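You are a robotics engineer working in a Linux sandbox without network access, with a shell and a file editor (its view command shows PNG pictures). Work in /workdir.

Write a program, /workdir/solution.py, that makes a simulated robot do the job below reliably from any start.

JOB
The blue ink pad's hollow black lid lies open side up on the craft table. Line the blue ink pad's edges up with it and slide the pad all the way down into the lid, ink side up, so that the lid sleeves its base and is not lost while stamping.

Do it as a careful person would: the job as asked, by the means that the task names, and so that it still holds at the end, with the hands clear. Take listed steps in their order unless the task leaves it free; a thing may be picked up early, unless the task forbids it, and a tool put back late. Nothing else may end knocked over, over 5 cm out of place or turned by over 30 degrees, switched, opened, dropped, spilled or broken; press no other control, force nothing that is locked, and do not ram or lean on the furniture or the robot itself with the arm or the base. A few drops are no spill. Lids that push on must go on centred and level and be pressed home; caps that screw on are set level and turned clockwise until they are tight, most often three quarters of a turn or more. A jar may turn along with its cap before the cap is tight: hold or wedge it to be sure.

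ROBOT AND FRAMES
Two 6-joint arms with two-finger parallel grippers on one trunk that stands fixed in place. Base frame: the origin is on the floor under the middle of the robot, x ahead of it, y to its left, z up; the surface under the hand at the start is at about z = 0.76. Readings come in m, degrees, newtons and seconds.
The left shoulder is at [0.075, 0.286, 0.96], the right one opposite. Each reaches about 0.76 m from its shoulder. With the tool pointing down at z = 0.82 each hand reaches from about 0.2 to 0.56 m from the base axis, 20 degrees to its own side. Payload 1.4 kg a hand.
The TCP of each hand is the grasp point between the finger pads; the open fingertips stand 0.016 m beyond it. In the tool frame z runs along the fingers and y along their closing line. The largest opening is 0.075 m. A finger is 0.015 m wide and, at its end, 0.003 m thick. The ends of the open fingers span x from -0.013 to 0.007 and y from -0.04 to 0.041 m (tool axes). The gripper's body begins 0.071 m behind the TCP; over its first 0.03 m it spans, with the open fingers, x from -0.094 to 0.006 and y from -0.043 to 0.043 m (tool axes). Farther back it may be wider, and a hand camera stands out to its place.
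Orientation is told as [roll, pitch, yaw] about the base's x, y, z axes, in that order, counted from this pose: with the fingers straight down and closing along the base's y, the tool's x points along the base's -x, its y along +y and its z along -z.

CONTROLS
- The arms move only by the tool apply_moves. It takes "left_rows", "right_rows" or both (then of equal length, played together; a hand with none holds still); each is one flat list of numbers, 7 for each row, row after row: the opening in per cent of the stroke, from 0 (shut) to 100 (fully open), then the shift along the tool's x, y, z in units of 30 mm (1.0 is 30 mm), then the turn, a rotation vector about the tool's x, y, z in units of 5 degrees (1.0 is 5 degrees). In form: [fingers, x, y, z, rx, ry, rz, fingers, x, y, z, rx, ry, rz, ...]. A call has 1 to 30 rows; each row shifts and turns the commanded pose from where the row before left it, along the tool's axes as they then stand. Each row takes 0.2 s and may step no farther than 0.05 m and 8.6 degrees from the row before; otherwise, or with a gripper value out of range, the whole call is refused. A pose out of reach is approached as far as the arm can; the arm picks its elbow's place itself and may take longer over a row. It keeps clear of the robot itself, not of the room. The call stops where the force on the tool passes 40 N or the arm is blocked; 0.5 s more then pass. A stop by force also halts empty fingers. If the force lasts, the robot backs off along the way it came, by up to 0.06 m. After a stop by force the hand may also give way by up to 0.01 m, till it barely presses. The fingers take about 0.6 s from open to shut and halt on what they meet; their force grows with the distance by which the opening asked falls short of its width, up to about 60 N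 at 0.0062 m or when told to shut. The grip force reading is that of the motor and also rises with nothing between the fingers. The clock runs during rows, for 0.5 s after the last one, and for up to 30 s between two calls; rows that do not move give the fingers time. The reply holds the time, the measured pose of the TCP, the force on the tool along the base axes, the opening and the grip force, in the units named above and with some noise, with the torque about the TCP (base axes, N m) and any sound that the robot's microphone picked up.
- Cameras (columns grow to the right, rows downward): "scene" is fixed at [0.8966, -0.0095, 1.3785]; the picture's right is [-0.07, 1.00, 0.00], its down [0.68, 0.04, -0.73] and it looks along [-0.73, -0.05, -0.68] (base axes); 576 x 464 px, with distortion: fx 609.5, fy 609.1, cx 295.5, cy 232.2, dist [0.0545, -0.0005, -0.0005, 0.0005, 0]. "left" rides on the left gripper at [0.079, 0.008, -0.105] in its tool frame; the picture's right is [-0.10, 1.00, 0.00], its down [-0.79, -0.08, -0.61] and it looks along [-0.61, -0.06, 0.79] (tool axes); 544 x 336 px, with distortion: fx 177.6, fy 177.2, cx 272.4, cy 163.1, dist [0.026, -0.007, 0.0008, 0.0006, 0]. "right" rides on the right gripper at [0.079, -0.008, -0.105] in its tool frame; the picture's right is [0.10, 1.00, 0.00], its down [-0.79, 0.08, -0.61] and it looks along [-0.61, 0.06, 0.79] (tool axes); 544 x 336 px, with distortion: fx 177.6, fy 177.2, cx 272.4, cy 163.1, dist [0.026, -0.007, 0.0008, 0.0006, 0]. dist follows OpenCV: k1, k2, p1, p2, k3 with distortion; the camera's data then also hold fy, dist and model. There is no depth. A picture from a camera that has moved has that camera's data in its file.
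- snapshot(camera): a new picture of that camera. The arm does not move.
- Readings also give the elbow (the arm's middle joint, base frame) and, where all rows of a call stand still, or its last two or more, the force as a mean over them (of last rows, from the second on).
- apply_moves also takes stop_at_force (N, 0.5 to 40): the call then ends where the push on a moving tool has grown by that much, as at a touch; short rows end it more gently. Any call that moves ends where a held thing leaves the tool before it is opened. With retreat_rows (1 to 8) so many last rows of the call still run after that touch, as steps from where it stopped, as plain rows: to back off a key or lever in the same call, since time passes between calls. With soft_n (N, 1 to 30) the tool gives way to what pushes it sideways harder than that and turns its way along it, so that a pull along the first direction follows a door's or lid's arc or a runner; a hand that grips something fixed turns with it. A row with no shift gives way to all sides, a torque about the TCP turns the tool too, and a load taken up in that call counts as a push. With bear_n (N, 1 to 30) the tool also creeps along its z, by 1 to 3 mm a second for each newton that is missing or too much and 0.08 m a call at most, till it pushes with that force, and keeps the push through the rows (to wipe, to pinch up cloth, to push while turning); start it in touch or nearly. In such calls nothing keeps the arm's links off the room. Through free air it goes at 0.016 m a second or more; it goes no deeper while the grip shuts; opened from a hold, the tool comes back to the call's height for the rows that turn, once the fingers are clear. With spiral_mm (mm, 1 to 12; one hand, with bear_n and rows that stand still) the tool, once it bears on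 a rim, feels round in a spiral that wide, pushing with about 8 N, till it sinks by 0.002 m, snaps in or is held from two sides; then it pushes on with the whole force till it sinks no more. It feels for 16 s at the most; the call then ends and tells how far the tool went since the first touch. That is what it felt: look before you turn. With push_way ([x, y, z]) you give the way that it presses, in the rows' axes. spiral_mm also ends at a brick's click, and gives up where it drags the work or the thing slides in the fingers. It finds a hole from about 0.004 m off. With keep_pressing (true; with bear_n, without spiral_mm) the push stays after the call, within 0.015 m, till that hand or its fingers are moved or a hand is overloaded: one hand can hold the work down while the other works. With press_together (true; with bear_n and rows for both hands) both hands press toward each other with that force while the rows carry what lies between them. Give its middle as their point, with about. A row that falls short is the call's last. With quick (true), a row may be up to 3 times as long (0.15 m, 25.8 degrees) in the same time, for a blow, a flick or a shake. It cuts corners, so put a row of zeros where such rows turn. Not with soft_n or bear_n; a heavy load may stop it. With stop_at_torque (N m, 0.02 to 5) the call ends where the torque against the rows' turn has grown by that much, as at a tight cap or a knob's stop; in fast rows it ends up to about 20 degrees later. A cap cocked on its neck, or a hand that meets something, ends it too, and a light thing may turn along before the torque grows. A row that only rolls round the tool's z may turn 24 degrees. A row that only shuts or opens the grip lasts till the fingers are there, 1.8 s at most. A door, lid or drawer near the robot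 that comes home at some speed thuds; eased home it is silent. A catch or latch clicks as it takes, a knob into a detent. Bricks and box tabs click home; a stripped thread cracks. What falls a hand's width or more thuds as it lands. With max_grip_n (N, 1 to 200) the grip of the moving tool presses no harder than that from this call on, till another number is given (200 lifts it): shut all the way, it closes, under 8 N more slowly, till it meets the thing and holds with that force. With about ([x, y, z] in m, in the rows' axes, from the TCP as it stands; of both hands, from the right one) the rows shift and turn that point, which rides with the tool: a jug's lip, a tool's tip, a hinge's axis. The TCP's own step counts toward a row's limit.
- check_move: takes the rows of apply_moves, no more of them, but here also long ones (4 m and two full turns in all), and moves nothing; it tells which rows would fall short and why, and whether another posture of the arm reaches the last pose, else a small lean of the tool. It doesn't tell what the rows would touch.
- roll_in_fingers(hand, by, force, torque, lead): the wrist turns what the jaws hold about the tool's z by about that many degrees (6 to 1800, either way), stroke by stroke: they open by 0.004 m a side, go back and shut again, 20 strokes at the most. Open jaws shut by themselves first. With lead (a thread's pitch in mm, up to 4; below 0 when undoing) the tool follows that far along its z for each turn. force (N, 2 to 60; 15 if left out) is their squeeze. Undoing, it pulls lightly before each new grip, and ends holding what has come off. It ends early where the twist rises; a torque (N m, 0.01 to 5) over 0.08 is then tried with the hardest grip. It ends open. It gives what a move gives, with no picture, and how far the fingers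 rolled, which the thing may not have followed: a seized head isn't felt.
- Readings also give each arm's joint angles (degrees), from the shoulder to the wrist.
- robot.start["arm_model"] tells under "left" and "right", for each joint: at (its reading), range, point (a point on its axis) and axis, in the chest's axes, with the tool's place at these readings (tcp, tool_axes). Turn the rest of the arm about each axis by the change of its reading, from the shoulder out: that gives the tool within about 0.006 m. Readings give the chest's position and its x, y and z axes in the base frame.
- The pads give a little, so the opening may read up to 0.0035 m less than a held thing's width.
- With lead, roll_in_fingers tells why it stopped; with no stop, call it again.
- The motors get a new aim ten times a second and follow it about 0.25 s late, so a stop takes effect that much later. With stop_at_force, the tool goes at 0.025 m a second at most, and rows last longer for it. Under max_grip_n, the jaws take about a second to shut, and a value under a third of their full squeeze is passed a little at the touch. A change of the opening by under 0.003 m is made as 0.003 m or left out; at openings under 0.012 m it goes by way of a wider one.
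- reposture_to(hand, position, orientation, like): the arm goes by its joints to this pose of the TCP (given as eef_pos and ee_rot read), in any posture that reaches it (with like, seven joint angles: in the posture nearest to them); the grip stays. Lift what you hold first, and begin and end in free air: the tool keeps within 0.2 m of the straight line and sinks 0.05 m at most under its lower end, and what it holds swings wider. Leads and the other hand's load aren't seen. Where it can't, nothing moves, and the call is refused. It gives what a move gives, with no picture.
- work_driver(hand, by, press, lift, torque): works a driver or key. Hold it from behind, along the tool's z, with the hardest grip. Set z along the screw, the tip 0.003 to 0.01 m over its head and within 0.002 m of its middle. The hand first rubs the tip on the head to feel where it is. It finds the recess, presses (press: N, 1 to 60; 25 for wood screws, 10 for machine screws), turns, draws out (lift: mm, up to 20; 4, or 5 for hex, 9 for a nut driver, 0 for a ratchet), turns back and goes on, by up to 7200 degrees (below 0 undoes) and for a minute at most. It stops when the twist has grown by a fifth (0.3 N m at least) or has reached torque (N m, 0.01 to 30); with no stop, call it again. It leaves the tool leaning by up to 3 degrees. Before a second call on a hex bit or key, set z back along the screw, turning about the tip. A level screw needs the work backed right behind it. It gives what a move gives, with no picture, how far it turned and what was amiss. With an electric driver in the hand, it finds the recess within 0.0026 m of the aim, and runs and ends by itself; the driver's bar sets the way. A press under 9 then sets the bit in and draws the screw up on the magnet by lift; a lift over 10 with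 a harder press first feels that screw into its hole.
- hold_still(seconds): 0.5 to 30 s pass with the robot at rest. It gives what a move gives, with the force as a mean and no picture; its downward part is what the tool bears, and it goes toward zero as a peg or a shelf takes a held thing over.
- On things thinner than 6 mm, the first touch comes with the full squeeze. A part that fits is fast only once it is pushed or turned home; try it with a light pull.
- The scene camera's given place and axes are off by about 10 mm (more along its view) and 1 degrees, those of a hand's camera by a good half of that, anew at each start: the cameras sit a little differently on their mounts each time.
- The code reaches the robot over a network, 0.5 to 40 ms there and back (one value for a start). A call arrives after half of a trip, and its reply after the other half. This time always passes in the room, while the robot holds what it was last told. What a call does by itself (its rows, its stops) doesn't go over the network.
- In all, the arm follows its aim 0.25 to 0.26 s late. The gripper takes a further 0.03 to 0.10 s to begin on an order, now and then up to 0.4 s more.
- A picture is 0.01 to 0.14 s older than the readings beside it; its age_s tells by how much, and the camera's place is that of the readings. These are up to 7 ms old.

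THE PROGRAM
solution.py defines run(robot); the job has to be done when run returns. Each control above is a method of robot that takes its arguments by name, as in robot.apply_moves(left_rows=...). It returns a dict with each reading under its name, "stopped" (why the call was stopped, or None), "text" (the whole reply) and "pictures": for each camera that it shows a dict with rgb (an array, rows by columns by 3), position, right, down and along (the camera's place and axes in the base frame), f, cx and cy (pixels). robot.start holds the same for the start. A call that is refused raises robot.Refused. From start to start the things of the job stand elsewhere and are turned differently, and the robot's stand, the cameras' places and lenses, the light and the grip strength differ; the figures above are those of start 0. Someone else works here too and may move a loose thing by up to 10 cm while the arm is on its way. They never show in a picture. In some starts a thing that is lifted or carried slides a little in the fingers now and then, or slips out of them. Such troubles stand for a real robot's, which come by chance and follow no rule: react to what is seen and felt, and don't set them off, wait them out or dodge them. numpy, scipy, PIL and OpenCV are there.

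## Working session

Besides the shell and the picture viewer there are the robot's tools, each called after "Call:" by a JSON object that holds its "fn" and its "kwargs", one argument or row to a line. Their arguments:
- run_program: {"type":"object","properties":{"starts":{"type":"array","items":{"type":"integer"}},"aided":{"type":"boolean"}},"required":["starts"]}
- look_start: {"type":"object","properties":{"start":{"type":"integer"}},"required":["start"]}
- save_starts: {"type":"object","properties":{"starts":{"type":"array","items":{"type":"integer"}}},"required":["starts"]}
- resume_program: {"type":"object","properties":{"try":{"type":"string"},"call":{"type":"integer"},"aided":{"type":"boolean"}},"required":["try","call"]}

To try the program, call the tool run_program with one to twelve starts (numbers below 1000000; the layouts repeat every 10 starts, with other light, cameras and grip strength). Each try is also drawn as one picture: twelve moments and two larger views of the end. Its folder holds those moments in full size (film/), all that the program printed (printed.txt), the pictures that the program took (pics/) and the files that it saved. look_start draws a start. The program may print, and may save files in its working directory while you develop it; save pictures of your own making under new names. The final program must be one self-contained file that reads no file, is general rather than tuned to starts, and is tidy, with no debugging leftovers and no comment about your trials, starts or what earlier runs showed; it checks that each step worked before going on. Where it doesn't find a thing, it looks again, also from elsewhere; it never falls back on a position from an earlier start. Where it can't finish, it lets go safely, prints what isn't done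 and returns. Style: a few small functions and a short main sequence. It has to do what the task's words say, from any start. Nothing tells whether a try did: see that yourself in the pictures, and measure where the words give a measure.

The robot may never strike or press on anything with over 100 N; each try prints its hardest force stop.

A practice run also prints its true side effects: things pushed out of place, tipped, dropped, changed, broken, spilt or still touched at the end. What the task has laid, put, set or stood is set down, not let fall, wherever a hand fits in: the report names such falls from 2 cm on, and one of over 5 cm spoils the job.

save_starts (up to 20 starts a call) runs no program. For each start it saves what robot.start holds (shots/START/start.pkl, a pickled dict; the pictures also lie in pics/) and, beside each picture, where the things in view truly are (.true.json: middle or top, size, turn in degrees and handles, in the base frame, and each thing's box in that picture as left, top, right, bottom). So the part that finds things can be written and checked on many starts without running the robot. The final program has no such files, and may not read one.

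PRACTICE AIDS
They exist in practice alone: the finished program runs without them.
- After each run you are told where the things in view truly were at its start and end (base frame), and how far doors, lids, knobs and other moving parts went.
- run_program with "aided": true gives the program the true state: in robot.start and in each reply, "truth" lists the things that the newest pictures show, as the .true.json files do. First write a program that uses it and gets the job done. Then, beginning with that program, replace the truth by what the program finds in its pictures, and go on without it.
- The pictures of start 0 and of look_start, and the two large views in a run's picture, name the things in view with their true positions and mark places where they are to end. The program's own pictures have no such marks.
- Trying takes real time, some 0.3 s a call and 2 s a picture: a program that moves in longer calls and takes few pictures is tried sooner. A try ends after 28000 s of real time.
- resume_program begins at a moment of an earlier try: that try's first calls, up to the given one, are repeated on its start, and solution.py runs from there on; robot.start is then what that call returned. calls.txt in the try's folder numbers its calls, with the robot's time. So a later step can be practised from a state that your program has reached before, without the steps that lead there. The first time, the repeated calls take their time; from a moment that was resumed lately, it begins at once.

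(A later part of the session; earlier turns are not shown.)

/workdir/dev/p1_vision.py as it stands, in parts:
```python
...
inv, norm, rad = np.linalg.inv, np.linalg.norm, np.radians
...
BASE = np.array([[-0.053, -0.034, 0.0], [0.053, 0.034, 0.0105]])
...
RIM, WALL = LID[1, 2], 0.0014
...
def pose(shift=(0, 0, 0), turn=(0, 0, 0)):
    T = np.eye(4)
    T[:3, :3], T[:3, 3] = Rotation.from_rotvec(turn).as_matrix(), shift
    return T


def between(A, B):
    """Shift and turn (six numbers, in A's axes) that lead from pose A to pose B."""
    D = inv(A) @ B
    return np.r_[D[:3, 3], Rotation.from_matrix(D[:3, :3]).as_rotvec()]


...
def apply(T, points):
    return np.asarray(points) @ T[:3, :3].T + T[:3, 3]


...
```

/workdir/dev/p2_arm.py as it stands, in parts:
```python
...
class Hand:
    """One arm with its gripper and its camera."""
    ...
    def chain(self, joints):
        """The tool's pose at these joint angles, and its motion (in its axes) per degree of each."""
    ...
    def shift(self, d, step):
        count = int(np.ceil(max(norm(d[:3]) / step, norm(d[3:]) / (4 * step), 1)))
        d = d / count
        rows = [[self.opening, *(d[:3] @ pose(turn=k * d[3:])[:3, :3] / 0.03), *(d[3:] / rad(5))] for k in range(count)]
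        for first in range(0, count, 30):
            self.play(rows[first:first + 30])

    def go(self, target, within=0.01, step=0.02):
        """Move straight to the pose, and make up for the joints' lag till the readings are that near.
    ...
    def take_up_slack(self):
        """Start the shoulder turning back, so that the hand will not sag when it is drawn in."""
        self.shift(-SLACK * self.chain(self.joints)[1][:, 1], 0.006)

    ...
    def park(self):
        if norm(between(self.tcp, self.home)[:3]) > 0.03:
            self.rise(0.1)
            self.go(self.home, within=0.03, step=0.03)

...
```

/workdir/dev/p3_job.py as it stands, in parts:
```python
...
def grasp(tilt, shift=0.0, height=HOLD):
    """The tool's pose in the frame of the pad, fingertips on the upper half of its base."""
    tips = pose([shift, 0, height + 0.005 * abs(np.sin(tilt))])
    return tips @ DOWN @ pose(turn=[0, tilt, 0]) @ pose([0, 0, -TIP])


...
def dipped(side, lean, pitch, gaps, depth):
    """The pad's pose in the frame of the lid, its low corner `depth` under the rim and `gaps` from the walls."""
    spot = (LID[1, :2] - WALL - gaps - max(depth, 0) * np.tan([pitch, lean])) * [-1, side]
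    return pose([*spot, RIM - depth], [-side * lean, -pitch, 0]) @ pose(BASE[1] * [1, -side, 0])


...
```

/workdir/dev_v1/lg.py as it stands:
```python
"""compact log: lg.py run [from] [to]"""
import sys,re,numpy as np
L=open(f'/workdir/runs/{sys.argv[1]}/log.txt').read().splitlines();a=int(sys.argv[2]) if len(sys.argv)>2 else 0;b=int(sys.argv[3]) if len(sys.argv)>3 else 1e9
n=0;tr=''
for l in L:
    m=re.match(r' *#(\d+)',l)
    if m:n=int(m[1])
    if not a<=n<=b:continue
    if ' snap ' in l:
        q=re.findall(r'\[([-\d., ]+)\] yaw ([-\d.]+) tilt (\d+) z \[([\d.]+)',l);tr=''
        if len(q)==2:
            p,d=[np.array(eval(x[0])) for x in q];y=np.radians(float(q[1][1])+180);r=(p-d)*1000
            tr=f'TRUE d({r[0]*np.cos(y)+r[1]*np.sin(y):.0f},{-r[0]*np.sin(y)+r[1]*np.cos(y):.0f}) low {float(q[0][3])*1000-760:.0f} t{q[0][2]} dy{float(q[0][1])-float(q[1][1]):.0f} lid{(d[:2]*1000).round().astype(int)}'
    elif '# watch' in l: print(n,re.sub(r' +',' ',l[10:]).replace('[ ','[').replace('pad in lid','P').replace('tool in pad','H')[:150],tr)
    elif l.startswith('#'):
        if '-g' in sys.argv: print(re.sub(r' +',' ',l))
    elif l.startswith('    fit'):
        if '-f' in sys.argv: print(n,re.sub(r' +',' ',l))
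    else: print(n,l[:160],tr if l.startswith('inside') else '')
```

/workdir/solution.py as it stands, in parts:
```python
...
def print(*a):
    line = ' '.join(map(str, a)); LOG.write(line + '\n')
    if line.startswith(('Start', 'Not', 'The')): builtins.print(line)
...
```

```bash
cd /workdir && python3 dev/lg.py 011_start26 -d | cut -c1-215 | head -80
```

```text
3 choose True left [367.4  -9.2 767.2] [-0.5  1.4 45. ] [492.9  84.8 768.4] [-0.2  0.6 74.7] [  0.    0.  -20.5] [0. 0. 0.] 
7 inside False [-123.8   96.3   -2.7] [  0.3   0.8 -29.7] t 13.7 TRUE d(-120,92) low 0 t0 dy-30 lid[495  85]
7 choose True left [375.4 -13.3 760.3] [-1.7 -2.4 42.4] [504.7  74.8 770.4] [-2.4 -2.8 72.1] [  0.    0.  -20.5] [0. 0. 0.] 
9 inside False [-123.8   96.3   -2.7] [  0.3   0.8 -29.7] t 15.1 TRUE d(-120,92) low 0 t0 dy-30 lid[495  85]
25 grip 0 0.0672 35.0 
30 True gaps [0.9 -76.8] depth -26.4 lean 2.0 P [-0.7 77.4 40.9] [-3.4 -2.3 -0.7] H [0. 0.1 -20.2] [-0.9 -0.2 -0. ] TRUE d(-1,77) low 35 t4 dy-1 lid[495  85]
33 True gaps [4.5 -42.9] depth -13.8 lean 2.0 P [3.4 44.4 29. ] [-2.7 -3.5 0.3] H [0.2 0.2 -19.7] [-1. -0.1 -0. ] TRUE d(3,44) low 23 t4 dy1 lid[495  85]
35 True gaps [5.1 -14.2] depth -9.9 lean 2.0 P [4.1 15.8 25. ] [-2.3 -3.6 0.4] H [0.2 -0.1 -20. ] [-1. -0.1 0. ] TRUE d(3,16) low 20 t4 dy1 lid[495  85]
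37 True gaps [4.3 11.3] depth -9.3 lean 2.0 P [3.1 -10.1 24. ] [-1.6 -3.6 0.1] H [0.1 -0.2 -20.2] [-1. -0.2 0. ] TRUE d(3,-10) low 19 t4 dy0 lid[495  85]
40 True gaps [5.1 8.7] depth -5.8 lean 2.0 P [3.9 -7.5 20.8] [-2.1 -3.6 0. ] H [0.1 -0.1 -20.4] [-1. -0.1 0.1] TRUE d(3,-7) low 15 t4 dy0 lid[495  85]
#40 draw [4.5 9. ] -6.0 dq [-0.1 -0.5 0. 2. -1.5 0. 0. ] elbow 64.4 F [5.4, -2.8, -1.2] astray [0. 0. 0.]
42 True gaps [5.1 9.8] depth -4.4 lean 2.4 P [3.8 -8.6 19.5] [-2.3 -3.6 0.1] H [0.4 -0. -20. ] [-1. -0.1 0.1] TRUE d(3,-8) low 14 t4 dy0 lid[495  85]
#42 draw [4.5 8. ] -2.0 dq [ 0. 0. 0. 0.2 -0.5 0. 0. ] elbow 64.6 F [8.1, -3.8, -0.2] astray [0. 0. 0.]
44 True gaps [5.4 5.2] depth 3.7 lean 5.0 P [4.4 -4.2 12.5] [-4.5 -3.4 0. ] H [0.2 -0.4 -20.4] [-1. -0.1 -0. ] TRUE d(4,-3) low 6 t5 dy0 lid[495  85]
#44 draw [4.5 7. ] 1.0 dq [ 0. -3. 0. 7.7 -6.8 0. 0. ] elbow 72.3 F [5.6, -3.1, -1.4] astray [0. 0. 0.]
46 True gaps [6. 5.1] depth 3.4 lean 6.0 P [5. -4. 13.9] [-6.2 -3.6 0.1] H [0.1 -0.1 -20.4] [-1. -0.1 -0. ] TRUE d(4,-3) low 7 t7 dy0 lid[495  85]
#46 draw [4.5 5. ] 3.5 dq [ 0.2 -1.9 0. 3.3 -3.1 0.3 0.1] elbow 75.6 F [9.0, -4.3, -1.9] astray [0. 0. 0.]
48 True gaps [6.7 0.1] depth 2.2 lean 6.0 P [5.6 1.3 15.1] [-6.4 -3.4 0.2] H [-0.3 -0. -20.4] [-1. -0.1 -0. ] TRUE d(5,2) low 8 t7 dy0 lid[495  85]
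#48 draw [ 6. -1.5] 3.5 dq [-0.1 -1.5 0. 2.5 -1.3 -0.1 0. ] elbow 78.1 F [-2.6, 1.7, 0.1] astray [0. 0. 0.]
50 True gaps [4. -0.1] depth 2.9 lean 7.2 P [2.8 1.2 14.7] [-6.8 -3.4 -0.1] H [0.3 0.1 -20.1] [-1. -0.2 0. ] TRUE d(3,2) low 7 t7 dy0 lid[495  85]
#50 draw [-2. 0.] 3.5 dq [ 0.6 -0.2 0. 0.6 -0.8 0.1 0.2] elbow 78.7 F [4.2, -0.1, 0.0] astray [-0. 0. -0.]
52 True gaps [0.2 0. ] depth 3.7 lean 7.4 P [-1.2 0.7 14.3] [-7.3 -3.5 -0.4] H [0.3 -0. -20.3] [-1. -0.1 0. ] TRUE d(-1,2) low 6 t8 dy0 lid[492  78]
#52 draw [-2. 0.] 3.5 dq [ 1.4 0. 0. 0.3 -0.5 0.3 1.1] elbow 79.0 F [6.9, -3.9, -2.5] astray [-3. -6. -0.]
54 True gaps [0.4 -0. ] depth 4.3 lean 7.1 P [-0.8 0.8 11.1] [-7.2 -0.8 -0.1] H [0.1 -0.3 -20.3] [-1. -0.1 -0. ] TRUE d(-1,1) low 5 t7 dy0 lid[488  74]
#54 draw [-2. -2.] 3.5 dq [-0.7 -0.2 0. 1.5 -1.7 -2.9 -0.2] elbow 80.5 F [4.7, -2.7, -1.7] astray [-5. -8. -0.]
56 True gaps [0.4 -0.1] depth 3.4 lean 5.9 P [-0.8 0.9 10.7] [-6.8 0.4 -0.2] H [0.3 0.1 -20.1] [-1. -0.2 0. ] TRUE d(-1,2) low 5 t6 dy0 lid[485  74]
#56 draw [ 0. -7.] 3.8 dq [-0.4 -0.3 0. 0.9 -0.2 -1.2 0. ] elbow 81.4 F [4.8, -2.7, -0.8] astray [-9. -8. -1.]
58 True gaps [0.8 -0.2] depth 3.5 lean 5.4 P [-0.4 0.9 10. ] [-5.6 0.2 -0.2] H [0.3 0.2 -20.2] [-1. -0.1 -0.1] TRUE d(-1,2) low 5 t5 dy0 lid[480  76]
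#58 draw [ 0. -7.] 3.6 dq [ 0.1 -0.2 0. 0.3 1. 0. 0. ] elbow 81.7 F [5.6, -3.0, -1.6] astray [-14. -6. -1.]
60 True gaps [1.3 -0.1] depth 3.5 lean 4.4 P [0.1 0.9 9.4] [-4.3 -0. -0.2] H [0.1 -0. -19.9] [-1. -0.1 0. ] TRUE d(-0,1) low 5 t4 dy0 lid[473  79]
#60 draw [ 0. -7.] 3.7 dq [ 0.2 -0.3 0. 0.7 1. 0.1 0.6] elbow 82.4 F [4.8, -1.6, -1.4] astray [-22. -4. -1.]
62 True gaps [1.7 -0.1] depth 3.6 lean 3.0 P [0.5 1. 8.8] [-3.2 -0.1 -0.1] H [0.5 0. -20.2] [-0.9 -0.1 -0. ] TRUE d(1,1) low 5 t3 dy0 lid[467  80]
#62 draw [ 0. -7.] 3.4 dq [ 0. -0.3 0. 0.6 0.7 -0.1 0.4] elbow 83.0 F [6.3, -1.8, -1.8] astray [-27. -2. -1.]
64 True gaps [1.5 -0.4] depth 3.8 lean 2.1 P [0.3 1.2 7.8] [-1.5 -0.3 -0.2] H [-0. -0. -20.1] [-0.9 -0.1 0. ] TRUE d(-0,1) low 6 t1 dy0 lid[458  83]
#64 draw [ 0. -7.] 3.7 dq [ 0.3 -0.3 0. 0.6 1.4 0. 0.4] elbow 83.6 F [2.8, -1.7, -1.1] astray [-37. 1. -2.]
66 True gaps [0.7 -0.2] depth 4.0 lean 0.4 P [-0.4 1.3 7. ] [-0.9 -0. -0.1] H [0.5 -0. -20. ] [-1. -0.1 0. ] TRUE d(-1,2) low 5 t1 dy0 lid[454  84]
#66 draw [ 0. -7.] 3.6 dq [ 0.1 -0.3 0. 0.8 0.1 -0.4 0.1] elbow 84.4 F [7.6, -4.1, -2.4] astray [-41. 2. -2.]
68 True gaps [0.5 -0.1] depth 3.5 lean 0.4 P [-0.6 1.1 6.9] [-0.1 0. -0. ] H [0.7 -0. -20.6] [-1. -0.1 0. ] TRUE d(-1,1) low 6 t0 dy0 lid[451  84]
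#68 draw [ 0.5 -1. ] 4.0 dq [ 0.1 0.1 0. -0.1 0.8 -0.2 0.6] elbow 84.3 F [-1.8, 1.9, -1.3] astray [-44. 2. -2.]
68 inside True [-0.6  1.1  6.9] [-0.1  0.  -0. ] t 53.4 TRUE d(-1,1) low 6 t0 dy0 lid[451  84]
68 grip 100 0.075 0.0 
71 choose False left [451.9  77.1 763.3] [-1.  -2.3 74.3] [450.9  76.8 761. ] [-0.7 -2.8 74.2] [  0.2   8.  -20.9] [ 23.1 -24.   87.9] 
73 inside True [-0.9  0.2  1.3] [-0.7 -0.3  0.2] t 61.9 TRUE d(-1,1) low 1 t0 dy0 lid[451  84]
73 push [44. -2.  2.] 0.0 
75 inside True [-0.9  0.2  1.4] [-0.8 -0.3  0.2] t 62.7 TRUE d(-1,1) low 1 t0 dy0 lid[451  84]
75 grip 0 0.0 6.9 
123 grip 100 0.075 0.0 
123 pushed; astray [ 3.  6. -3.] 
125 choose False left [502.5  79.3 768.4] [-1.2 -3.8 75.3] [503.1  84.1 764.2] [-0.5 -3.2 75.5] [ -0.    7.7 -21. ] [ 22.9 -22.7  87.8] 
128 inside True [-0.8 -1.3  1.4] [-0.8 -0.2 -0.1] t 103.0 TRUE d(-1,-1) low 1 t0 dy0 lid[497  85]
129 The pad is seated in its lid. 
```

```bash
cd /workdir && python3 dev/lg.py 011_start20 0 130 -d | cut -c1-215 | sed 's/ H \[.*TRUE/ TRUE/' | head -75
```

```text
3 choose True right [ 416.3 -119.3  757.7] [-1.1 -0.1 46. ] [532.4 -25.4 753.7] [-0.8 -0.3 75.6] [  5.5   0.  -21.2] [  0. -20.   0.] 
7 inside False [-119.8   89.1    4.7] [ -0.2   0.6 -29.6] t 12.7 TRUE d(-120,92) low 0 t0 dy-30 lid[530 -21]
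7 choose True right [ 410.7 -113.5  758.5] [-0.1  0.1 47.9] [523.6 -15.8 755. ] [ 0.4 -0.5 77.5] [  5.5   0.  -21.2] [  0. -20.   0.] 
9 inside False [-119.8   89.1    4.7] [ -0.2   0.6 -29.6] t 13.8 TRUE d(-120,92) low 0 t0 dy-30 lid[530 -21]
19 grip 0 0.0671 35.3 
26 True gaps [3.3 -94.1] depth -10.4 lean 2.0 P [1.7 95. 26.7] [-3.1 -4.4 -0.3] TRUE d(2,95) low 20 t5 dy0 lid[530 -21]
29 True gaps [8.6 -46.5] depth -11.3 lean 2.0 P [7.6 48.2 26.1] [-1.6 -3.7 0.5] TRUE d(7,48) low 21 t4 dy1 lid[530 -21]
31 True gaps [6.5 -15.3] depth -11.0 lean 2.0 P [5.4 16.7 25.8] [-1.9 -3.6 0.2] TRUE d(5,17) low 21 t3 dy0 lid[530 -21]
33 True gaps [6.8 10.1] depth -8.6 lean 2.0 P [5.5 -8.9 23.4] [-2.1 -3.4 -0. ] TRUE d(5,-9) low 19 t3 dy0 lid[530 -21]
36 True gaps [4. 8.] depth -2.3 lean 1.8 P [2.7 -7.1 17. ] [-1.8 -3.5 -0.2] TRUE d(2,-7) low 13 t3 dy0 lid[530 -21]
#36 draw [4.5 9. ] -6.0 dq [ 0. -0.5 0. 3. -2.2 -0.2 0. ] elbow 47.0 F [7.5, 4.6, -2.4] astray [0. 0. 0.]
38 True gaps [4. 8.3] depth -2.2 lean 2.2 P [2.8 -7.1 16.9] [-1.9 -3.4 0.1] TRUE d(2,-7) low 13 t3 dy0 lid[530 -21]
#38 draw [4.5 8. ] -2.0 dq [ 0. 0. 0. 0. 0. 0. -0.2] elbow 47.0 F [4.8, 3.0, -1.8] astray [0. 0. 0.]
40 True gaps [2.3 10.6] depth 0.7 lean 5.0 P [1. -9.3 16.4] [-4.9 -4.1 -0. ] TRUE d(0,-9) low 10 t6 dy0 lid[530 -21]
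#40 draw [4.5 7. ] 1.0 dq [ 0.5 -4.3 0. 8.8 -7.5 1.6 0. ] elbow 55.8 F [9.5, 4.2, -1.1] astray [0. 0. 0.]
42 True gaps [4. 5.3] depth 3.0 lean 6.0 P [3.1 -3.9 14. ] [-6.1 -3.2 0.2] TRUE d(3,-3) low 7 t7 dy1 lid[530 -21]
#42 draw [4.5 5. ] 3.5 dq [ 1.1 -1. 0. 2.7 -1.9 1.8 0.3] elbow 58.5 F [11.8, 6.0, -2.1] astray [0. 0. 0.]
44 True gaps [4.4 0.6] depth 2.9 lean 6.0 P [3.1 0.5 14.6] [-6.2 -3.6 -0.1] TRUE d(3,2) low 7 t7 dy0 lid[530 -21]
#44 draw [ 4. -1.5] 3.5 dq [ 0.4 -1.5 0. 2.8 -1.9 0. 0.8] elbow 61.3 F [11.2, 5.0, -2.6] astray [0. 0. 0.]
46 True gaps [3.8 0.2] depth 0.6 lean 6.0 P [2.6 1.4 16.9] [-6.6 -3.5 0.1] TRUE d(1,2) low 10 t7 dy0 lid[530 -21]
#46 draw [-2. 0.] 3.5 dq [-0.3 -1. 0. 1.6 -0.9 -0.2 -0.4] elbow 62.9 F [1.9, 1.6, 0.1] astray [0. 0. 0.]
48 True gaps [1.6 0.2] depth 0.3 lean 6.1 P [0.2 1.3 17.6] [-6.3 -4.1 0. ] TRUE d(-1,2) low 10 t7 dy0 lid[530 -21]
#48 draw [-2. 0.] 3.5 dq [-0.5 -0.8 0. 1.4 -0.9 -0.6 -0.1] elbow 64.3 F [5.8, 4.1, -0.4] astray [0. 0. 0.]
50 True gaps [0.6 0.3] depth 0.7 lean 6.9 P [-0.7 1.2 17.2] [-6.9 -3.7 0.1] TRUE d(-2,3) low 10 t8 dy0 lid[530 -22]
#50 draw [-2. 0.] 3.5 dq [ 0.1 -0.7 0. 1.5 -1.1 0.4 -0.2] elbow 65.8 F [-3.4, -0.7, 0.4] astray [-0. -0. -0.]
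52 True gaps [1.1 1. ] depth 3.7 lean 9.9 P [-1.3 -2.2 11.9] [-9.4 0.5 -2.3] TRUE d(-2,-1) low 5 t10 dy-2 lid[525 -30]
#52 draw [-2. -2.] 3.5 dq [ 1.3 -0.1 0. 1.2 -0.2 5.4 0. ] elbow 67.0 F [6.8, 4.3, -0.4] astray [-3. -7. -0.]
54 True gaps [0.3 4.6] depth 7.4 lean 6.9 P [-0.2 -3.2 7.4] [-7.7 0.1 0.9] TRUE d(-0,-2) low 1 t8 dy1 lid[513 -29]
#54 draw [ 1.1 -10. ] 3.5 dq [ 0.3 -0.3 0. 1.4 0.3 -1.8 -1.2] elbow 68.4 F [1.7, 0.3, -0.4] astray [-11. -6. -0.]
56 True gaps [0.3 4.4] depth 6.7 lean 6.9 P [-0.2 -2.8 7.7] [-6.8 0. 1.1] TRUE d(-1,-1) low 2 t7 dy1 lid[509 -28]
#56 draw [ 0.3 -1.5] 3.5 dq [ 0.1 -0.6 0. 0.7 0.3 -0.4 0.9] elbow 69.1 F [6.5, 2.4, -1.8] astray [-13. -6. -0.]
58 True gaps [0.3 2.9] depth 3.6 lean 6.9 P [-0.6 -1.9 9.8] [-5.9 0.5 0.2] TRUE d(-1,-1) low 5 t6 dy0 lid[499 -28]
#58 draw [ 0.3 -1.5] 3.5 dq [ 0.4 -1.4 0. 2.2 -0.1 0.1 1.6] elbow 71.3 F [-4.7, -2.7, -1.4] astray [-19. -6. -0.]
60 True gaps [0.4 2.8] depth 3.1 lean 6.9 P [-0.8 -1.9 11.3] [-6.7 -0. -0.1] TRUE d(-1,-1) low 6 t7 dy0 lid[496 -28]
#60 draw [ 0.3 -1.5] 3.5 dq [ 0.4 -1.8 0. 3.1 -2.3 0.4 0.2] elbow 74.4 F [5.9, 3.4, -0.9] astray [-19. -6. -0.]
62 True gaps [1. 3.7] depth 3.5 lean 6.9 P [0.4 -1.9 11. ] [-7.1 0.1 0.9] TRUE d(0,-1) low 6 t7 dy1 lid[490 -27]
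#62 draw [ 0.4 -1.5] 3.5 dq [ 0.6 -1. 0. 1.9 -1.2 0.4 0.3] elbow 76.3 F [6.3, 4.3, -1.4] astray [-22. -6. -0.]
64 True gaps [0.6 2.8] depth 3.3 lean 6.9 P [-0.5 -1.9 11.1] [-6.8 0.1 -0.1] TRUE d(-1,-0) low 6 t7 dy0 lid[486 -26]
#64 draw [ 1. -1.5] 3.5 dq [ 0.4 -0.8 0. 1.5 -0.7 0.4 1.6] elbow 77.8 F [9.2, 6.0, -2.0] astray [-24. -5. -0.]
66 True gaps [0.4 3. ] depth 3.5 lean 6.9 P [-0.6 -1.9 10.9] [-6.8 0. 0.1] TRUE d(-1,-0) low 6 t7 dy0 lid[482 -26]
#66 draw [ 0.6 -1.5] 3.5 dq [ 0.3 -0.7 0. 1.3 -0.8 0. 0.3] elbow 79.1 F [6.9, 2.5, -1.3] astray [-25. -5. -0.]
68 True gaps [0.5 3.2] depth 3.2 lean 6.9 P [-0.3 -1.8 11.2] [-6.8 -0. 0.5] TRUE d(-1,-1) low 6 t7 dy0 lid[478 -25]
#68 draw [ 0.4 -1.5] 3.5 dq [ 0.3 -0.6 0. 1.2 -0.6 0. 0.3] elbow 80.3 F [1.0, -0.5, -0.1] astray [-26. -5. -0.]
70 True gaps [1. 3.3] depth 3.7 lean 6.9 P [0.2 -1.9 10.9] [-7.2 -0. 0.6] TRUE d(0,-1) low 6 t7 dy1 lid[474 -24]
#70 draw [ 0.5 -1.5] 3.5 dq [ 0.5 -0.7 0. 1.5 -1.1 0.6 0.8] elbow 81.8 F [5.0, 1.7, -0.5] astray [-27. -4. -0.]
72 True gaps [0.7 2.8] depth 4.1 lean 6.9 P [-0.4 -2. 10.6] [-7. -0.2 -0. ] TRUE d(-1,-1) low 6 t7 dy0 lid[470 -23]
#72 draw [ 1. -1.5] 3.5 dq [ 0.3 -0.8 0. 1.5 -1. 0.2 1. ] elbow 83.3 F [-0.8, -1.4, -2.3] astray [-29. -4. -0.]
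72 Starting over: the edges do not line up. 
78 grip 100 0.075 0.0 
81 choose True right [ 396.9 -133.7  758.5] [-0.3 -0.1 47.3] [464.2 -19.2 757.5] [ 0.4  0.7 75.6] [  2.8   0.  -21.1] [  0. -10.   0.] 
83 inside False [-128.7   37.4    1.2] [ -0.7  -0.1 -28.2] t 70.3 TRUE d(-127,37) low 0 t0 dy-28 lid[469 -23]
83 choose True right [ 395.7 -133.6  758.5] [ 0.2  0.4 47.5] [463.7 -18.  756.4] [ 1.   0.8 75.7] [  2.8   0.  -21.1] [  0. -10.   0.] 
85 inside False [-128.6   37.3    1.1] [ -0.8  -0.2 -28.2] t 71.3 TRUE d(-127,37) low 0 t0 dy-28 lid[469 -23]
98 grip 0 0.0671 34.9 
105 True gaps [4.1 -91. ] depth -16.2 lean 2.0 P [2.8 92.1 31.6] [-2.2 -4. -0. ] TRUE d(3,92) low 25 t4 dy0 lid[469 -23]
108 True gaps [8.5 -47.4] depth -10.5 lean 2.0 P [7.4 48.9 25.2] [-1.5 -3.7 0.3] TRUE d(7,49) low 20 t3 dy0 lid[469 -23]
110 True gaps [6.4 -13.6] depth -10.4 lean 2.0 P [5. 14.5 25.3] [-1.9 -3.7 -0.2] TRUE d(5,15) low 20 t3 dy0 lid[469 -23]
112 True gaps [5. 11.6] depth -8.9 lean 2.0 P [3.8 -10.2 24. ] [-2.3 -3.7 0.2] TRUE d(4,-9) low 19 t4 dy0 lid[469 -23]
115 True gaps [2.9 9.5] depth -4.2 lean 2.2 P [1.7 -8.2 18.9] [-2. -3.4 0.1] TRUE d(1,-8) low 14 t3 dy0 lid[469 -23]
#115 draw [4.5 9. ] -6.0 dq [ 0.1 -0.2 0. 2.4 -1.5 0.1 0. ] elbow 61.4 F [-0.6, -1.5, -1.5] astray [-29. -4. -0.]
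117 True gaps [2.3 9.6] depth -1.8 lean 2.5 P [0.9 -8.6 16.7] [-2.3 -3.4 -0.2] TRUE d(0,-8) low 12 t3 dy0 lid[469 -23]
#117 draw [4.5 8. ] -2.0 dq [ 0.1 -0.2 0. 0.9 -1. 0.3 0.4] elbow 62.3 F [-3.3, -3.5, -1.8] astray [-29. -4. -0.]
119 True gaps [4. 6.2] depth 0.9 lean 5.0 P [2.9 -4.7 15.4] [-4.6 -3.4 0.2] TRUE d(2,-4) low 9 t5 dy0 lid[469 -23]
#119 draw [4.5 7. ] 1.0 dq [ 1.2 -2.1 0. 4.4 -4. 2. 0.5] elbow 66.7 F [0.1, 0.3, -1.0] astray [-29. -4. -0.]
121 True gaps [4.9 4.7] depth 2.9 lean 6.0 P [3.7 -3.5 14.6] [-6.1 -3.7 -0.1] TRUE d(3,-3) low 7 t7 dy0 lid[469 -23]
#121 draw [4.5 5. ] 3.5 dq [ 0.6 -1.2 0. 2.6 -2.5 1.2 0.4] elbow 69.3 F [10.0, 6.0, -2.1] astray [-29. -4. -0.]
123 True gaps [6.2 0.2] depth 3.0 lean 6.0 P [5.1 1. 14.7] [-6.3 -3.8 0. ] TRUE d(5,1) low 7 t7 dy0 lid[469 -23]
#123 draw [ 4.9 -1.5] 3.5 dq [ 0.5 -0.8 0. 1.6 -1.1 0.2 0.5] elbow 70.9 F [5.2, 3.7, -1.1] astray [-29. -4. -0.]
125 True gaps [5.1 -0.3] depth -0.1 lean 6.0 P [3.7 1.9 18.2] [-6.6 -4.1 0.1] TRUE d(3,3) low 10 t7 dy0 lid[469 -23]
#125 draw [-2. 0.] 3.5 dq [-0.2 -1.1 0. 1.5 -0.7 0. -0.2] elbow 72.4 F [5.2, 3.5, -1.3] astray [-29. -4. -0.]
125 Starting over: the edges do not line up. 
130 grip 100 0.075 0.1 
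```

```bash
cd /workdir && python3 dev/lg.py 011_start20 130 500 -d | cut -c1-215 | sed -e 's/ H \[.*TRUE/ TRUE/' -e 's/astray.*//' -e 's/True gaps//' | grep -v "choose\|inside\|grip" | grep -v "depth -\(1[0-9]\|[4-9]\|2[0-9]\)\.\|\] -[26]\.0 dq" | head -150
```

```text
170  [1.9 9.1] depth -2.5 lean 2.2 P [0.6 -8.1 17.5] [-2.1 -3.7 -0.1] TRUE d(0,-7) low 13 t3 dy0 lid[469 -23]
172  [5. 7.3] depth 1.7 lean 5.0 P [4. -5.7 14.9] [-4.7 -3.7 0.4] TRUE d(4,-5) low 9 t5 dy0 lid[469 -23]
#172 draw [4.5 7. ] 1.0 dq [ 1.2 -1.5 0. 3.8 -4. 2.2 0.4] elbow 66.3 F [5.3, 2.8, -1.6] 
174  [4.4 4.6] depth 2.9 lean 6.0 P [3.2 -3.6 14.2] [-6.1 -3.3 -0.2] TRUE d(3,-3) low 7 t7 dy0 lid[469 -23]
#174 draw [4.5 5. ] 3.5 dq [ 0.6 -1.2 0. 2.5 -2.1 1.5 1. ] elbow 68.8 F [5.4, 3.4, -1.6] 
176  [5.5 0.5] depth 3.3 lean 6.0 P [4.3 0.4 14. ] [-6.2 -3.5 -0.2] TRUE d(4,1) low 7 t7 dy0 lid[469 -23]
#176 draw [ 4.4 -1.5] 3.5 dq [ 0.5 -0.6 0. 1.4 -0.9 0.1 0.3] elbow 70.2 F [6.7, 3.6, -1.6] 
178  [3.2 0.2] depth 0.2 lean 6.0 P [2.1 1.7 17.8] [-6.6 -4. 0.4] TRUE d(1,2) low 10 t7 dy0 lid[468 -23]
#178 draw [-2. 0.] 3.5 dq [-0.2 -1.8 0. 2.6 -1.6 0. -0.4] elbow 72.8 F [5.4, 3.5, -0.2] 
180  [2.7 0. ] depth -0.2 lean 6.9 P [1.6 1.9 18.6] [-7. -4.3 0.4] TRUE d(1,2) low 10 t8 dy0 lid[468 -23]
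#180 draw [-2. 0.] 3.5 dq [-0.1 -0.7 0. 1.2 -0.9 0. -0.1] elbow 74.0 F [3.0, 2.9, 0.7] 
182  [0.4 0.3] depth 1.5 lean 7.9 P [-0.9 1. 17. ] [-7.9 -3.7 -0.1] TRUE d(-2,2) low 9 t9 dy0 lid[468 -24]
#182 draw [-2. 0.] 3.5 dq [ 0. -0.6 0. 1.6 -1.3 1.1 0.1] elbow 75.6 F [4.1, 3.0, 1.4] 
184  [0.5 0.3] depth 0.4 lean 10.9 P [-1. 0.7 16.7] [-11.1 -0.2 -0.7] TRUE d(-2,3) low 10 t11 dy0 lid[469 -31]
#184 draw [-2. -2.] 3.5 dq [1.4 0.1 0. 0.3 0.4 4.8 0.4] elbow 75.9 F [-0.8, -2.7, 0.0] 
#186 draw [ 0.5 -10. ] 3.5 dq [ 0.4 -0.1 0. 0.5 -0.3 0.3 0.2] elbow 76.4 F [5.5, 2.4, 2.1] 
186 Starting over: the lid is not to be seen. 
229  [2.8 9. ] depth -3.2 lean 2.4 P [1.6 -7.7 17.8] [-1.8 -3.4 0.1] TRUE d(1,-7) low 13 t3 dy0 lid[458 -36]
231  [1.9 8.2] depth 3.8 lean 5.0 P [0.9 -7.2 12.5] [-5.1 -3.2 0. ] TRUE d(-0,-6) low 6 t5 dy0 lid[458 -36]
#231 draw [4.5 7. ] 1.0 dq [ 1.1 -3.1 0. 7.2 -6.3 2.7 1. ] elbow 57.6 F [11.6, 7.9, -2.8] 
233  [3.8 4.5] depth 3.6 lean 6.0 P [2.5 -3.6 13.6] [-5.9 -3.6 -0.3] TRUE d(2,-3) low 6 t6 dy0 lid[458 -36]
#233 draw [4.5 5. ] 3.5 dq [ 0.6 -1.2 0. 2.2 -1.7 0.6 0.8] elbow 59.8 F [10.9, 8.2, -2.5] 
235  [5.4 0.1] depth 2.2 lean 6.0 P [4.1 1. 15.3] [-6.2 -3.7 -0.1] TRUE d(3,1) low 8 t6 dy0 lid[457 -36]
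#235 draw [ 3.8 -1.5] 3.5 dq [ 0.6 -1.2 0. 1.8 -1. 0.1 0.5] elbow 61.6 F [10.3, 7.0, -1.5] 
237  [2.6 -0.5] depth -0.3 lean 6.0 P [1.5 2.5 17.5] [-6.4 -3.4 0.5] TRUE d(0,3) low 10 t6 dy1 lid[457 -36]
#237 draw [-2. 0.] 3.5 dq [-0.3 -1.5 0. 2.5 -1.3 0. -0.6] elbow 64.1 F [4.4, 4.8, 0.8] 
237 Starting over: the edges do not line up. 
278  [2.8 10.2] depth -3.8 lean 2.4 P [1.5 -9.1 18.6] [-2.3 -3.4 -0.1] TRUE d(1,-9) low 14 t3 dy0 lid[457 -36]
280  [3.8 6.5] depth 2.7 lean 5.0 P [2.8 -5.2 13.7] [-4.8 -3.4 0.2] TRUE d(1,-5) low 7 t5 dy0 lid[457 -36]
#280 draw [4.5 7. ] 1.0 dq [ 1.2 -2.6 0. 6.3 -5.3 1.9 0.7] elbow 57.5 F [6.1, 4.7, -1.6] 
282  [5.5 5.2] depth 3.5 lean 6.0 P [4.3 -4.4 14.1] [-6.1 -3.8 -0.3] TRUE d(3,-4) low 6 t7 dy0 lid[457 -36]
#282 draw [4.5 5. ] 3.5 dq [ 0.4 -1.4 0. 2.5 -2.4 0.8 0.8] elbow 60.0 F [10.1, 7.8, -1.7] 
284  [6.1 0.3] depth 1.1 lean 6.0 P [4.8 1.1 16.3] [-6.3 -3.6 -0. ] TRUE d(4,2) low 9 t7 dy0 lid[457 -36]
#284 draw [ 5.5 -1.5] 3.5 dq [ 0.7 -1. 0. 1.4 -0.3 0.4 0.5] elbow 61.4 F [7.4, 3.9, -0.6] 
286  [4.4 -0.7] depth -0.3 lean 6.0 P [3.1 2.3 18.2] [-6.6 -3.9 0.1] TRUE d(3,3) low 10 t7 dy0 lid[457 -37]
#286 draw [-2. 0.] 3.5 dq [-0.3 -1.5 0. 2.6 -1.6 -0.1 -0.2] elbow 64.0 F [2.3, 2.8, 0.1] 
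286 Starting over: the edges do not line up. 
325  [3.4 9.5] depth -2.7 lean 0.9 P [2.4 -8. 16.9] [-1. -3.5 0.3] TRUE d(2,-8) low 13 t3 dy0 lid[457 -37]
327  [2.9 9. ] depth -2.7 lean 1.4 P [1.6 -7.9 17.2] [-1.4 -3.6 -0.1] TRUE d(1,-7) low 13 t3 dy0 lid[457 -37]
329  [4.3 7.7] depth 0.8 lean 5.0 P [3. -6.4 15.7] [-4.4 -3.7 0. ] TRUE d(3,-5) low 9 t5 dy0 lid[457 -37]
#329 draw [4.5 7. ] 1.0 dq [ 1.1 -2.9 0. 6.2 -5.3 2.2 0.9] elbow 57.0 F [5.1, 3.7, -1.7] 
331  [4.4 4.8] depth 4.1 lean 6.0 P [3.3 -3.8 13.1] [-6. -3.6 -0.1] TRUE d(3,-2) low 6 t6 dy0 lid[457 -37]
#331 draw [4.5 5. ] 3.5 dq [ 0.8 -1.3 0. 3.2 -2.8 1.5 0.8] elbow 60.2 F [11.5, 8.3, -2.6] 
333  [4.3 2.9] depth 3.3 lean 6.0 P [3.2 -1.7 14.2] [-6.1 -3.7 0.1] TRUE d(3,-0) low 7 t7 dy0 lid[454 -36]
#333 draw [ 4.4 -1.5] 3.5 dq [ 0.5 -1.5 0. 2.5 -1.3 0.1 0.4] elbow 62.7 F [6.2, 5.6, -1.3] 
335  [4.8 1.4] depth 2.4 lean 6.0 P [3.6 -0.2 15.1] [-6.4 -3.5 0. ] TRUE d(3,1) low 8 t7 dy1 lid[451 -35]
#335 draw [ 4.3 -1.5] 3.5 dq [ 0.6 -0.5 0. 0.8 -0.3 0.4 0.9] elbow 63.5 F [8.3, 5.4, -0.2] 
337  [4.8 1.1] depth 2.4 lean 6.4 P [3.7 0.3 15. ] [-6.5 -3.4 0.1] TRUE d(3,1) low 8 t7 dy1 lid[450 -34]
#337 draw [ 4.8 -1.5] 3.5 dq [ 0.2 -0.1 0. 0.4 -0.2 0.1 0.1] elbow 63.9 F [4.3, 3.6, -0.5] 
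339  [3.8 0.3] depth 0.8 lean 6.0 P [2.6 1.3 16.9] [-6.5 -3.8 0.2] TRUE d(1,2) low 9 t7 dy1 lid[449 -35]
#339 draw [-2. 0.] 3.5 dq [-0.3 -1.5 0. 2.4 -1.2 -0.2 -0.2] elbow 66.3 F [5.2, 3.9, 0.3] 
341  [3.3 0.1] depth -0.4 lean 6.1 P [2. 1.5 18.4] [-6.7 -4.1 0.1] TRUE d(1,2) low 10 t7 dy1 lid[449 -36]
#341 draw [-2. 0.] 3.5 dq [-0.1 -0.7 0. 1.1 -0.7 0. 0. ] elbow 67.4 F [7.7, 6.4, 1.2] 
343  [0.3 0.1] depth 0.9 lean 7.0 P [-1.1 1.2 16.9] [-6.8 -3.5 -0.2] TRUE d(-2,3) low 9 t7 dy0 lid[448 -38]
#343 draw [-2. 0.] 3.5 dq [-0.3 -0.8 0. 1.8 -0.9 0.3 -0.1] elbow 69.2 F [5.5, 4.9, 1.3] 
345  [0.8 1.4] depth -0.2 lean 10.0 P [-1.1 -0.9 17. ] [-9.8 -0.5 -1.2] TRUE d(-1,-0) low 10 t10 dy-1 lid[447 -43]
#345 draw [-2. -2.] 3.5 dq [1.3 0.3 0. 0.2 0. 4.3 0.6] elbow 69.4 F [-2.5, -2.8, 1.4] 
347  [0.9 1.8] depth -0.6 lean 10.6 P [-0.6 -0.7 17.6] [-11.8 0.4 -0.7] TRUE d(-0,1) low 10 t12 dy-1 lid[447 -43]
#347 draw [ 0.8 -1.5] 3.5 dq [ 0.9 -0.4 0. 1.2 -1.1 2.1 0.1] elbow 70.6 F [6.2, 4.6, 4.4] 
349  [0.9 2.2] depth -0.4 lean 11.3 P [-0.3 -0.7 17.7] [-11.7 0. -0.2] TRUE d(-0,1) low 10 t12 dy0 lid[447 -43]
#349 draw [ 0.9 -1.5] 3.5 dq [ 0. -0.4 0. 0.7 -0.7 -0.3 -0.6] elbow 71.3 F [5.6, 4.6, 4.3] 
349 Starting over: the edges do not line up. 
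394  [2.2 8.9] depth -1.6 lean 2.2 P [1. -7.7 16.5] [-2.2 -3.5 0. ] TRUE d(1,-7) low 11 t3 dy0 lid[443 -45]
396  [3.7 8. ] depth -0.1 lean 5.0 P [2.6 -6.3 16.4] [-4.5 -3.5 0.4] TRUE d(3,-6) low 10 t5 dy1 lid[443 -45]
#396 draw [4.5 7. ] 1.0 dq [ 1. -1.8 0. 3.6 -3.3 1.8 0.5] elbow 66.2 F [3.0, 0.8, -1.8] 
398  [4.3 3.6] depth 4.0 lean 6.0 P [3.2 -2.7 13.2] [-6.2 -3.4 -0.2] TRUE d(2,-1) low 6 t7 dy0 lid[443 -45]
#398 draw [4.5 5. ] 3.5 dq [ 0.8 -1.3 0. 3.2 -3. 1.4 1.3] elbow 69.4 F [5.7, 3.8, -2.2] 
400  [4.8 0.1] depth 3.4 lean 6.0 P [3.6 0.9 13.9] [-6.2 -3.5 -0.1] TRUE d(3,2) low 7 t7 dy0 lid[443 -45]
#400 draw [ 4.3 -1.5] 3.5 dq [ 0.4 -0.6 0. 1. -0.4 0. 0.4] elbow 70.4 F [6.8, 3.4, -1.5] 
402  [2.6 0.2] depth -0.2 lean 6.0 P [1.6 1.8 18.2] [-6.6 -3.9 0.5] TRUE d(0,2) low 10 t7 dy1 lid[442 -45]
#402 draw [-2. 0.] 3.5 dq [-0.4 -1.8 0. 2.4 -1.3 -0.2 -0.7] elbow 72.8 F [4.2, 4.0, 0.2] 
404  [0.4 0.3] depth 0.2 lean 7.1 P [-0.8 1.6 17.9] [-7.2 -3.8 0.3] TRUE d(-2,3) low 9 t8 dy1 lid[442 -45]
#404 draw [-2. 0.] 3.5 dq [ 0. -0.7 0. 1.5 -1.1 0.6 0.2] elbow 74.3 F [2.2, 2.0, 0.9] 
406  [1. 0.3] depth 1.3 lean 10.1 P [-1.6 -1. 15.7] [-10.1 -0.4 -2.4] TRUE d(-2,1) low 8 t10 dy-3 lid[441 -50]
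#406 draw [-2. -2.] 3.5 dq [ 1.3 0.6 0. 0.4 -0.2 4.5 1.7] elbow 74.7 F [-0.8, -0.1, -0.7] 
408  [2.1 0.3] depth 2.0 lean 8.5 P [0.9 0.9 14.1] [-9.6 -0. -0.1] TRUE d(0,2) low 7 t10 dy0 lid[436 -49]
#408 draw [ 1. -10.] 3.5 dq [ 0.9 0. 0. 0.3 0.3 -0.2 -0.8] elbow 75.0 F [0.5, -1.6, 0.5] 
410  [3.7 -3.4] depth 2.3 lean 8.0 P [2.7 4.7 13.5] [-9. -0.1 0.2] TRUE d(0,2) low 7 t9 dy0 lid[433 -48]
#410 draw [ 0. -7.] 2.9 dq [ 0.2 -0.1 0. 0.2 0.3 -0.5 -0.1] elbow 75.2 F [0.0, -0.9, 1.3] 
412  [3.7 -3.3] depth 2.4 lean 7.5 P [2.7 4.7 13.4] [-8.8 -0.2 0.2] TRUE d(0,2) low 7 t9 dy0 lid[433 -48]
#412 draw [ 0. -7.] 2.8 dq [-0.2 -0.1 0. 0.2 -0.1 -0.2 0. ] elbow 75.4 F [1.5, 1.5, 0.9] 
414  [3.5 -2.9] depth 2.2 lean 7.0 P [2.5 4.2 13.1] [-7.4 -0.6 0.1] TRUE d(1,2) low 7 t8 dy0 lid[431 -49]
#414 draw [ 0. -7.] 2.8 dq [-0.4 0. 0. -0.1 0.6 -1.3 -0.4] elbow 75.3 F [0.2, 0.6, 2.2] 
416  [1.9 -2.1] depth 1.4 lean 6.5 P [0.8 3.1 12.3] [-5.2 -0.2 -0.1] TRUE d(-0,2) low 7 t5 dy0 lid[422 -49]
#416 draw [ 0. -7.] 2.9 dq [-0.1 -0.1 0. 0.4 1.3 -1.4 0. ] elbow 75.7 F [7.0, 5.1, 2.3] 
418  [2. -2.1] depth 1.4 lean 4.5 P [1. 3.3 12.3] [-5.2 -0.2 0.1] TRUE d(-0,2) low 7 t6 dy0 lid[422 -49]
#418 draw [ 0. -7.] 2.7 dq [ 0.1 -0.3 0. 0.5 -0.3 -0.1 0. ] elbow 76.2 F [2.5, 2.7, 3.9] 
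420  [1.9 -2.1] depth 0.8 lean 4.0 P [0.7 3.2 12.6] [-4.8 -0.2 -0.1] TRUE d(-1,2) low 7 t5 dy0 lid[420 -49]
#420 draw [ 0. -7.] 2.9 dq [ 0. -0.1 0. 0.3 0.1 -0.3 0. ] elbow 76.5 F [6.1, 5.2, 2.5] 
422  [1.9 -2.1] depth 0.7 lean 3.5 P [0.7 3.1 12.6] [-4.4 -0.4 -0.2] TRUE d(-1,2) low 7 t5 dy0 lid[420 -49]
#422 draw [ 0. -7.] 2.9 dq [-0.1 0. 0. 0.1 0.1 -0.4 -0.1] elbow 76.6 F [7.2, 5.4, 4.3] 
424  [0.2 -0.4] depth 1.0 lean 3.0 P [-1. 1.3 10.5] [-2.3 0.3 -0.2] TRUE d(-1,1) low 7 t3 dy0 lid[410 -51]
#424 draw [ 0. -7.] 2.8 dq [ 0.1 0.1 0. 0. 1.5 -1.3 -0.1] elbow 76.6 F [-1.2, -2.4, 2.5] 
426  [0.3 -0.3] depth 1.7 lean 1.1 P [-0.8 1.3 8.6] [-0.4 0.4 -0.1] TRUE d(-1,2) low 6 t1 dy0 lid[403 -53]
#426 draw [ 0. -7.] 2.7 dq [ 0. -0.1 0. 0.5 1. -1.2 -0.2] elbow 77.1 F [5.4, 3.7, 4.4] 
428  [0.4 -0. ] depth 2.4 lean 0.0 P [-0.8 1.1 7.7] [-0. 0.3 -0.1] TRUE d(-1,2) low 6 t1 dy0 lid[397 -55]
#428 draw [ 0. -7.] 2.6 dq [ 0.2 -1. 0. 2.1 -0.8 -0.4 0. ] elbow 79.2 F [5.7, 3.0, 5.3] 
430  [0.4 0. ] depth 2.6 lean 0.0 P [-0.7 1. 7.5] [-0. 0.3 -0.1] TRUE d(-1,1) low 6 t1 dy0 lid[396 -55]
#430 draw [ 0.5 -1. ] 3.2 dq [ 0. -0.1 0. 0.1 -0.1 0. 0.1] elbow 79.3 F [4.7, 1.1, 6.7] 
436 push [102.  12.  -1.] 0.0 
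479 pushed; 
484 The pad is seated in its lid. 
```

```bash
cd /workdir && cat > dev/exp4.py <<'E'


def run(robot):
    np.set_printoptions(suppress=True, linewidth=200, precision=1)
    hands = [Hand(robot, s) for s in ('left', 'right')]
    for h in hands: h.park()
    h = hands[1]; J = [0, 1, 3, 4, 5, 6]; out = []
    lid = pose([0.50, -0.01, 0.80], [0, 0, rad(75)]); tool = grasp(rad(-20))
    def aim(lean, pitch, x, y, d): return lid @ dipped(1, rad(lean), rad(pitch), np.array([x, y]) / 1000, d / 1000) @ tool
    def corner(): return (apply(inv(lid) @ h.tcp @ inv(tool), BASE[1] * [-1, 1, 0]) - [-0.0541, 0.0351, RIM]) * 1000 * [1, -1, -1]
    for rep in range(3):
      for step in (0.05, 0.006, 0.001):
        h.go(aim(2, 3.5, 4.5, -20, -10)); h.go(aim(2, 3.5, 4.5, 10, -9), 0.004); h.take_up_slack()
        print('step', step)
        for a in ((2, 3.5, 4.5, 8, -2), (5, 3.5, 4.5, 7, 1), (6, 3.5, 4.5, 5, 3.5), (6, 3.5, 4.5, -1.5, 3.5), (6, 3.5, -3, -1.5, 3.5), (6, 3.5, -8, -1.5, 3.5), (9, 0, -10, -3.5, 3.5), (8, 0, -10, -10, 3.5), (6, 0, -10, -18, 3.5)):
            d = between(h.tcp, aim(*a)); q = h.joints.copy(); c = np.linalg.lstsq(h.chain(q)[1], d, rcond=1e-6)[0]
            h.shift(d, step)
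            print('  ', a, 'cmd', c[J], 'lag', (c - h.joints + q)[J], 'err', corner() - a[2:])
E
sed -n '1,/^# -* the job/p' dev/p3_job.py > /tmp/p3a.py; cat dev/p1_vision.py dev/p2_arm.py /tmp/p3a.py dev/exp4.py > solution.py
```

```text
(no output)
```

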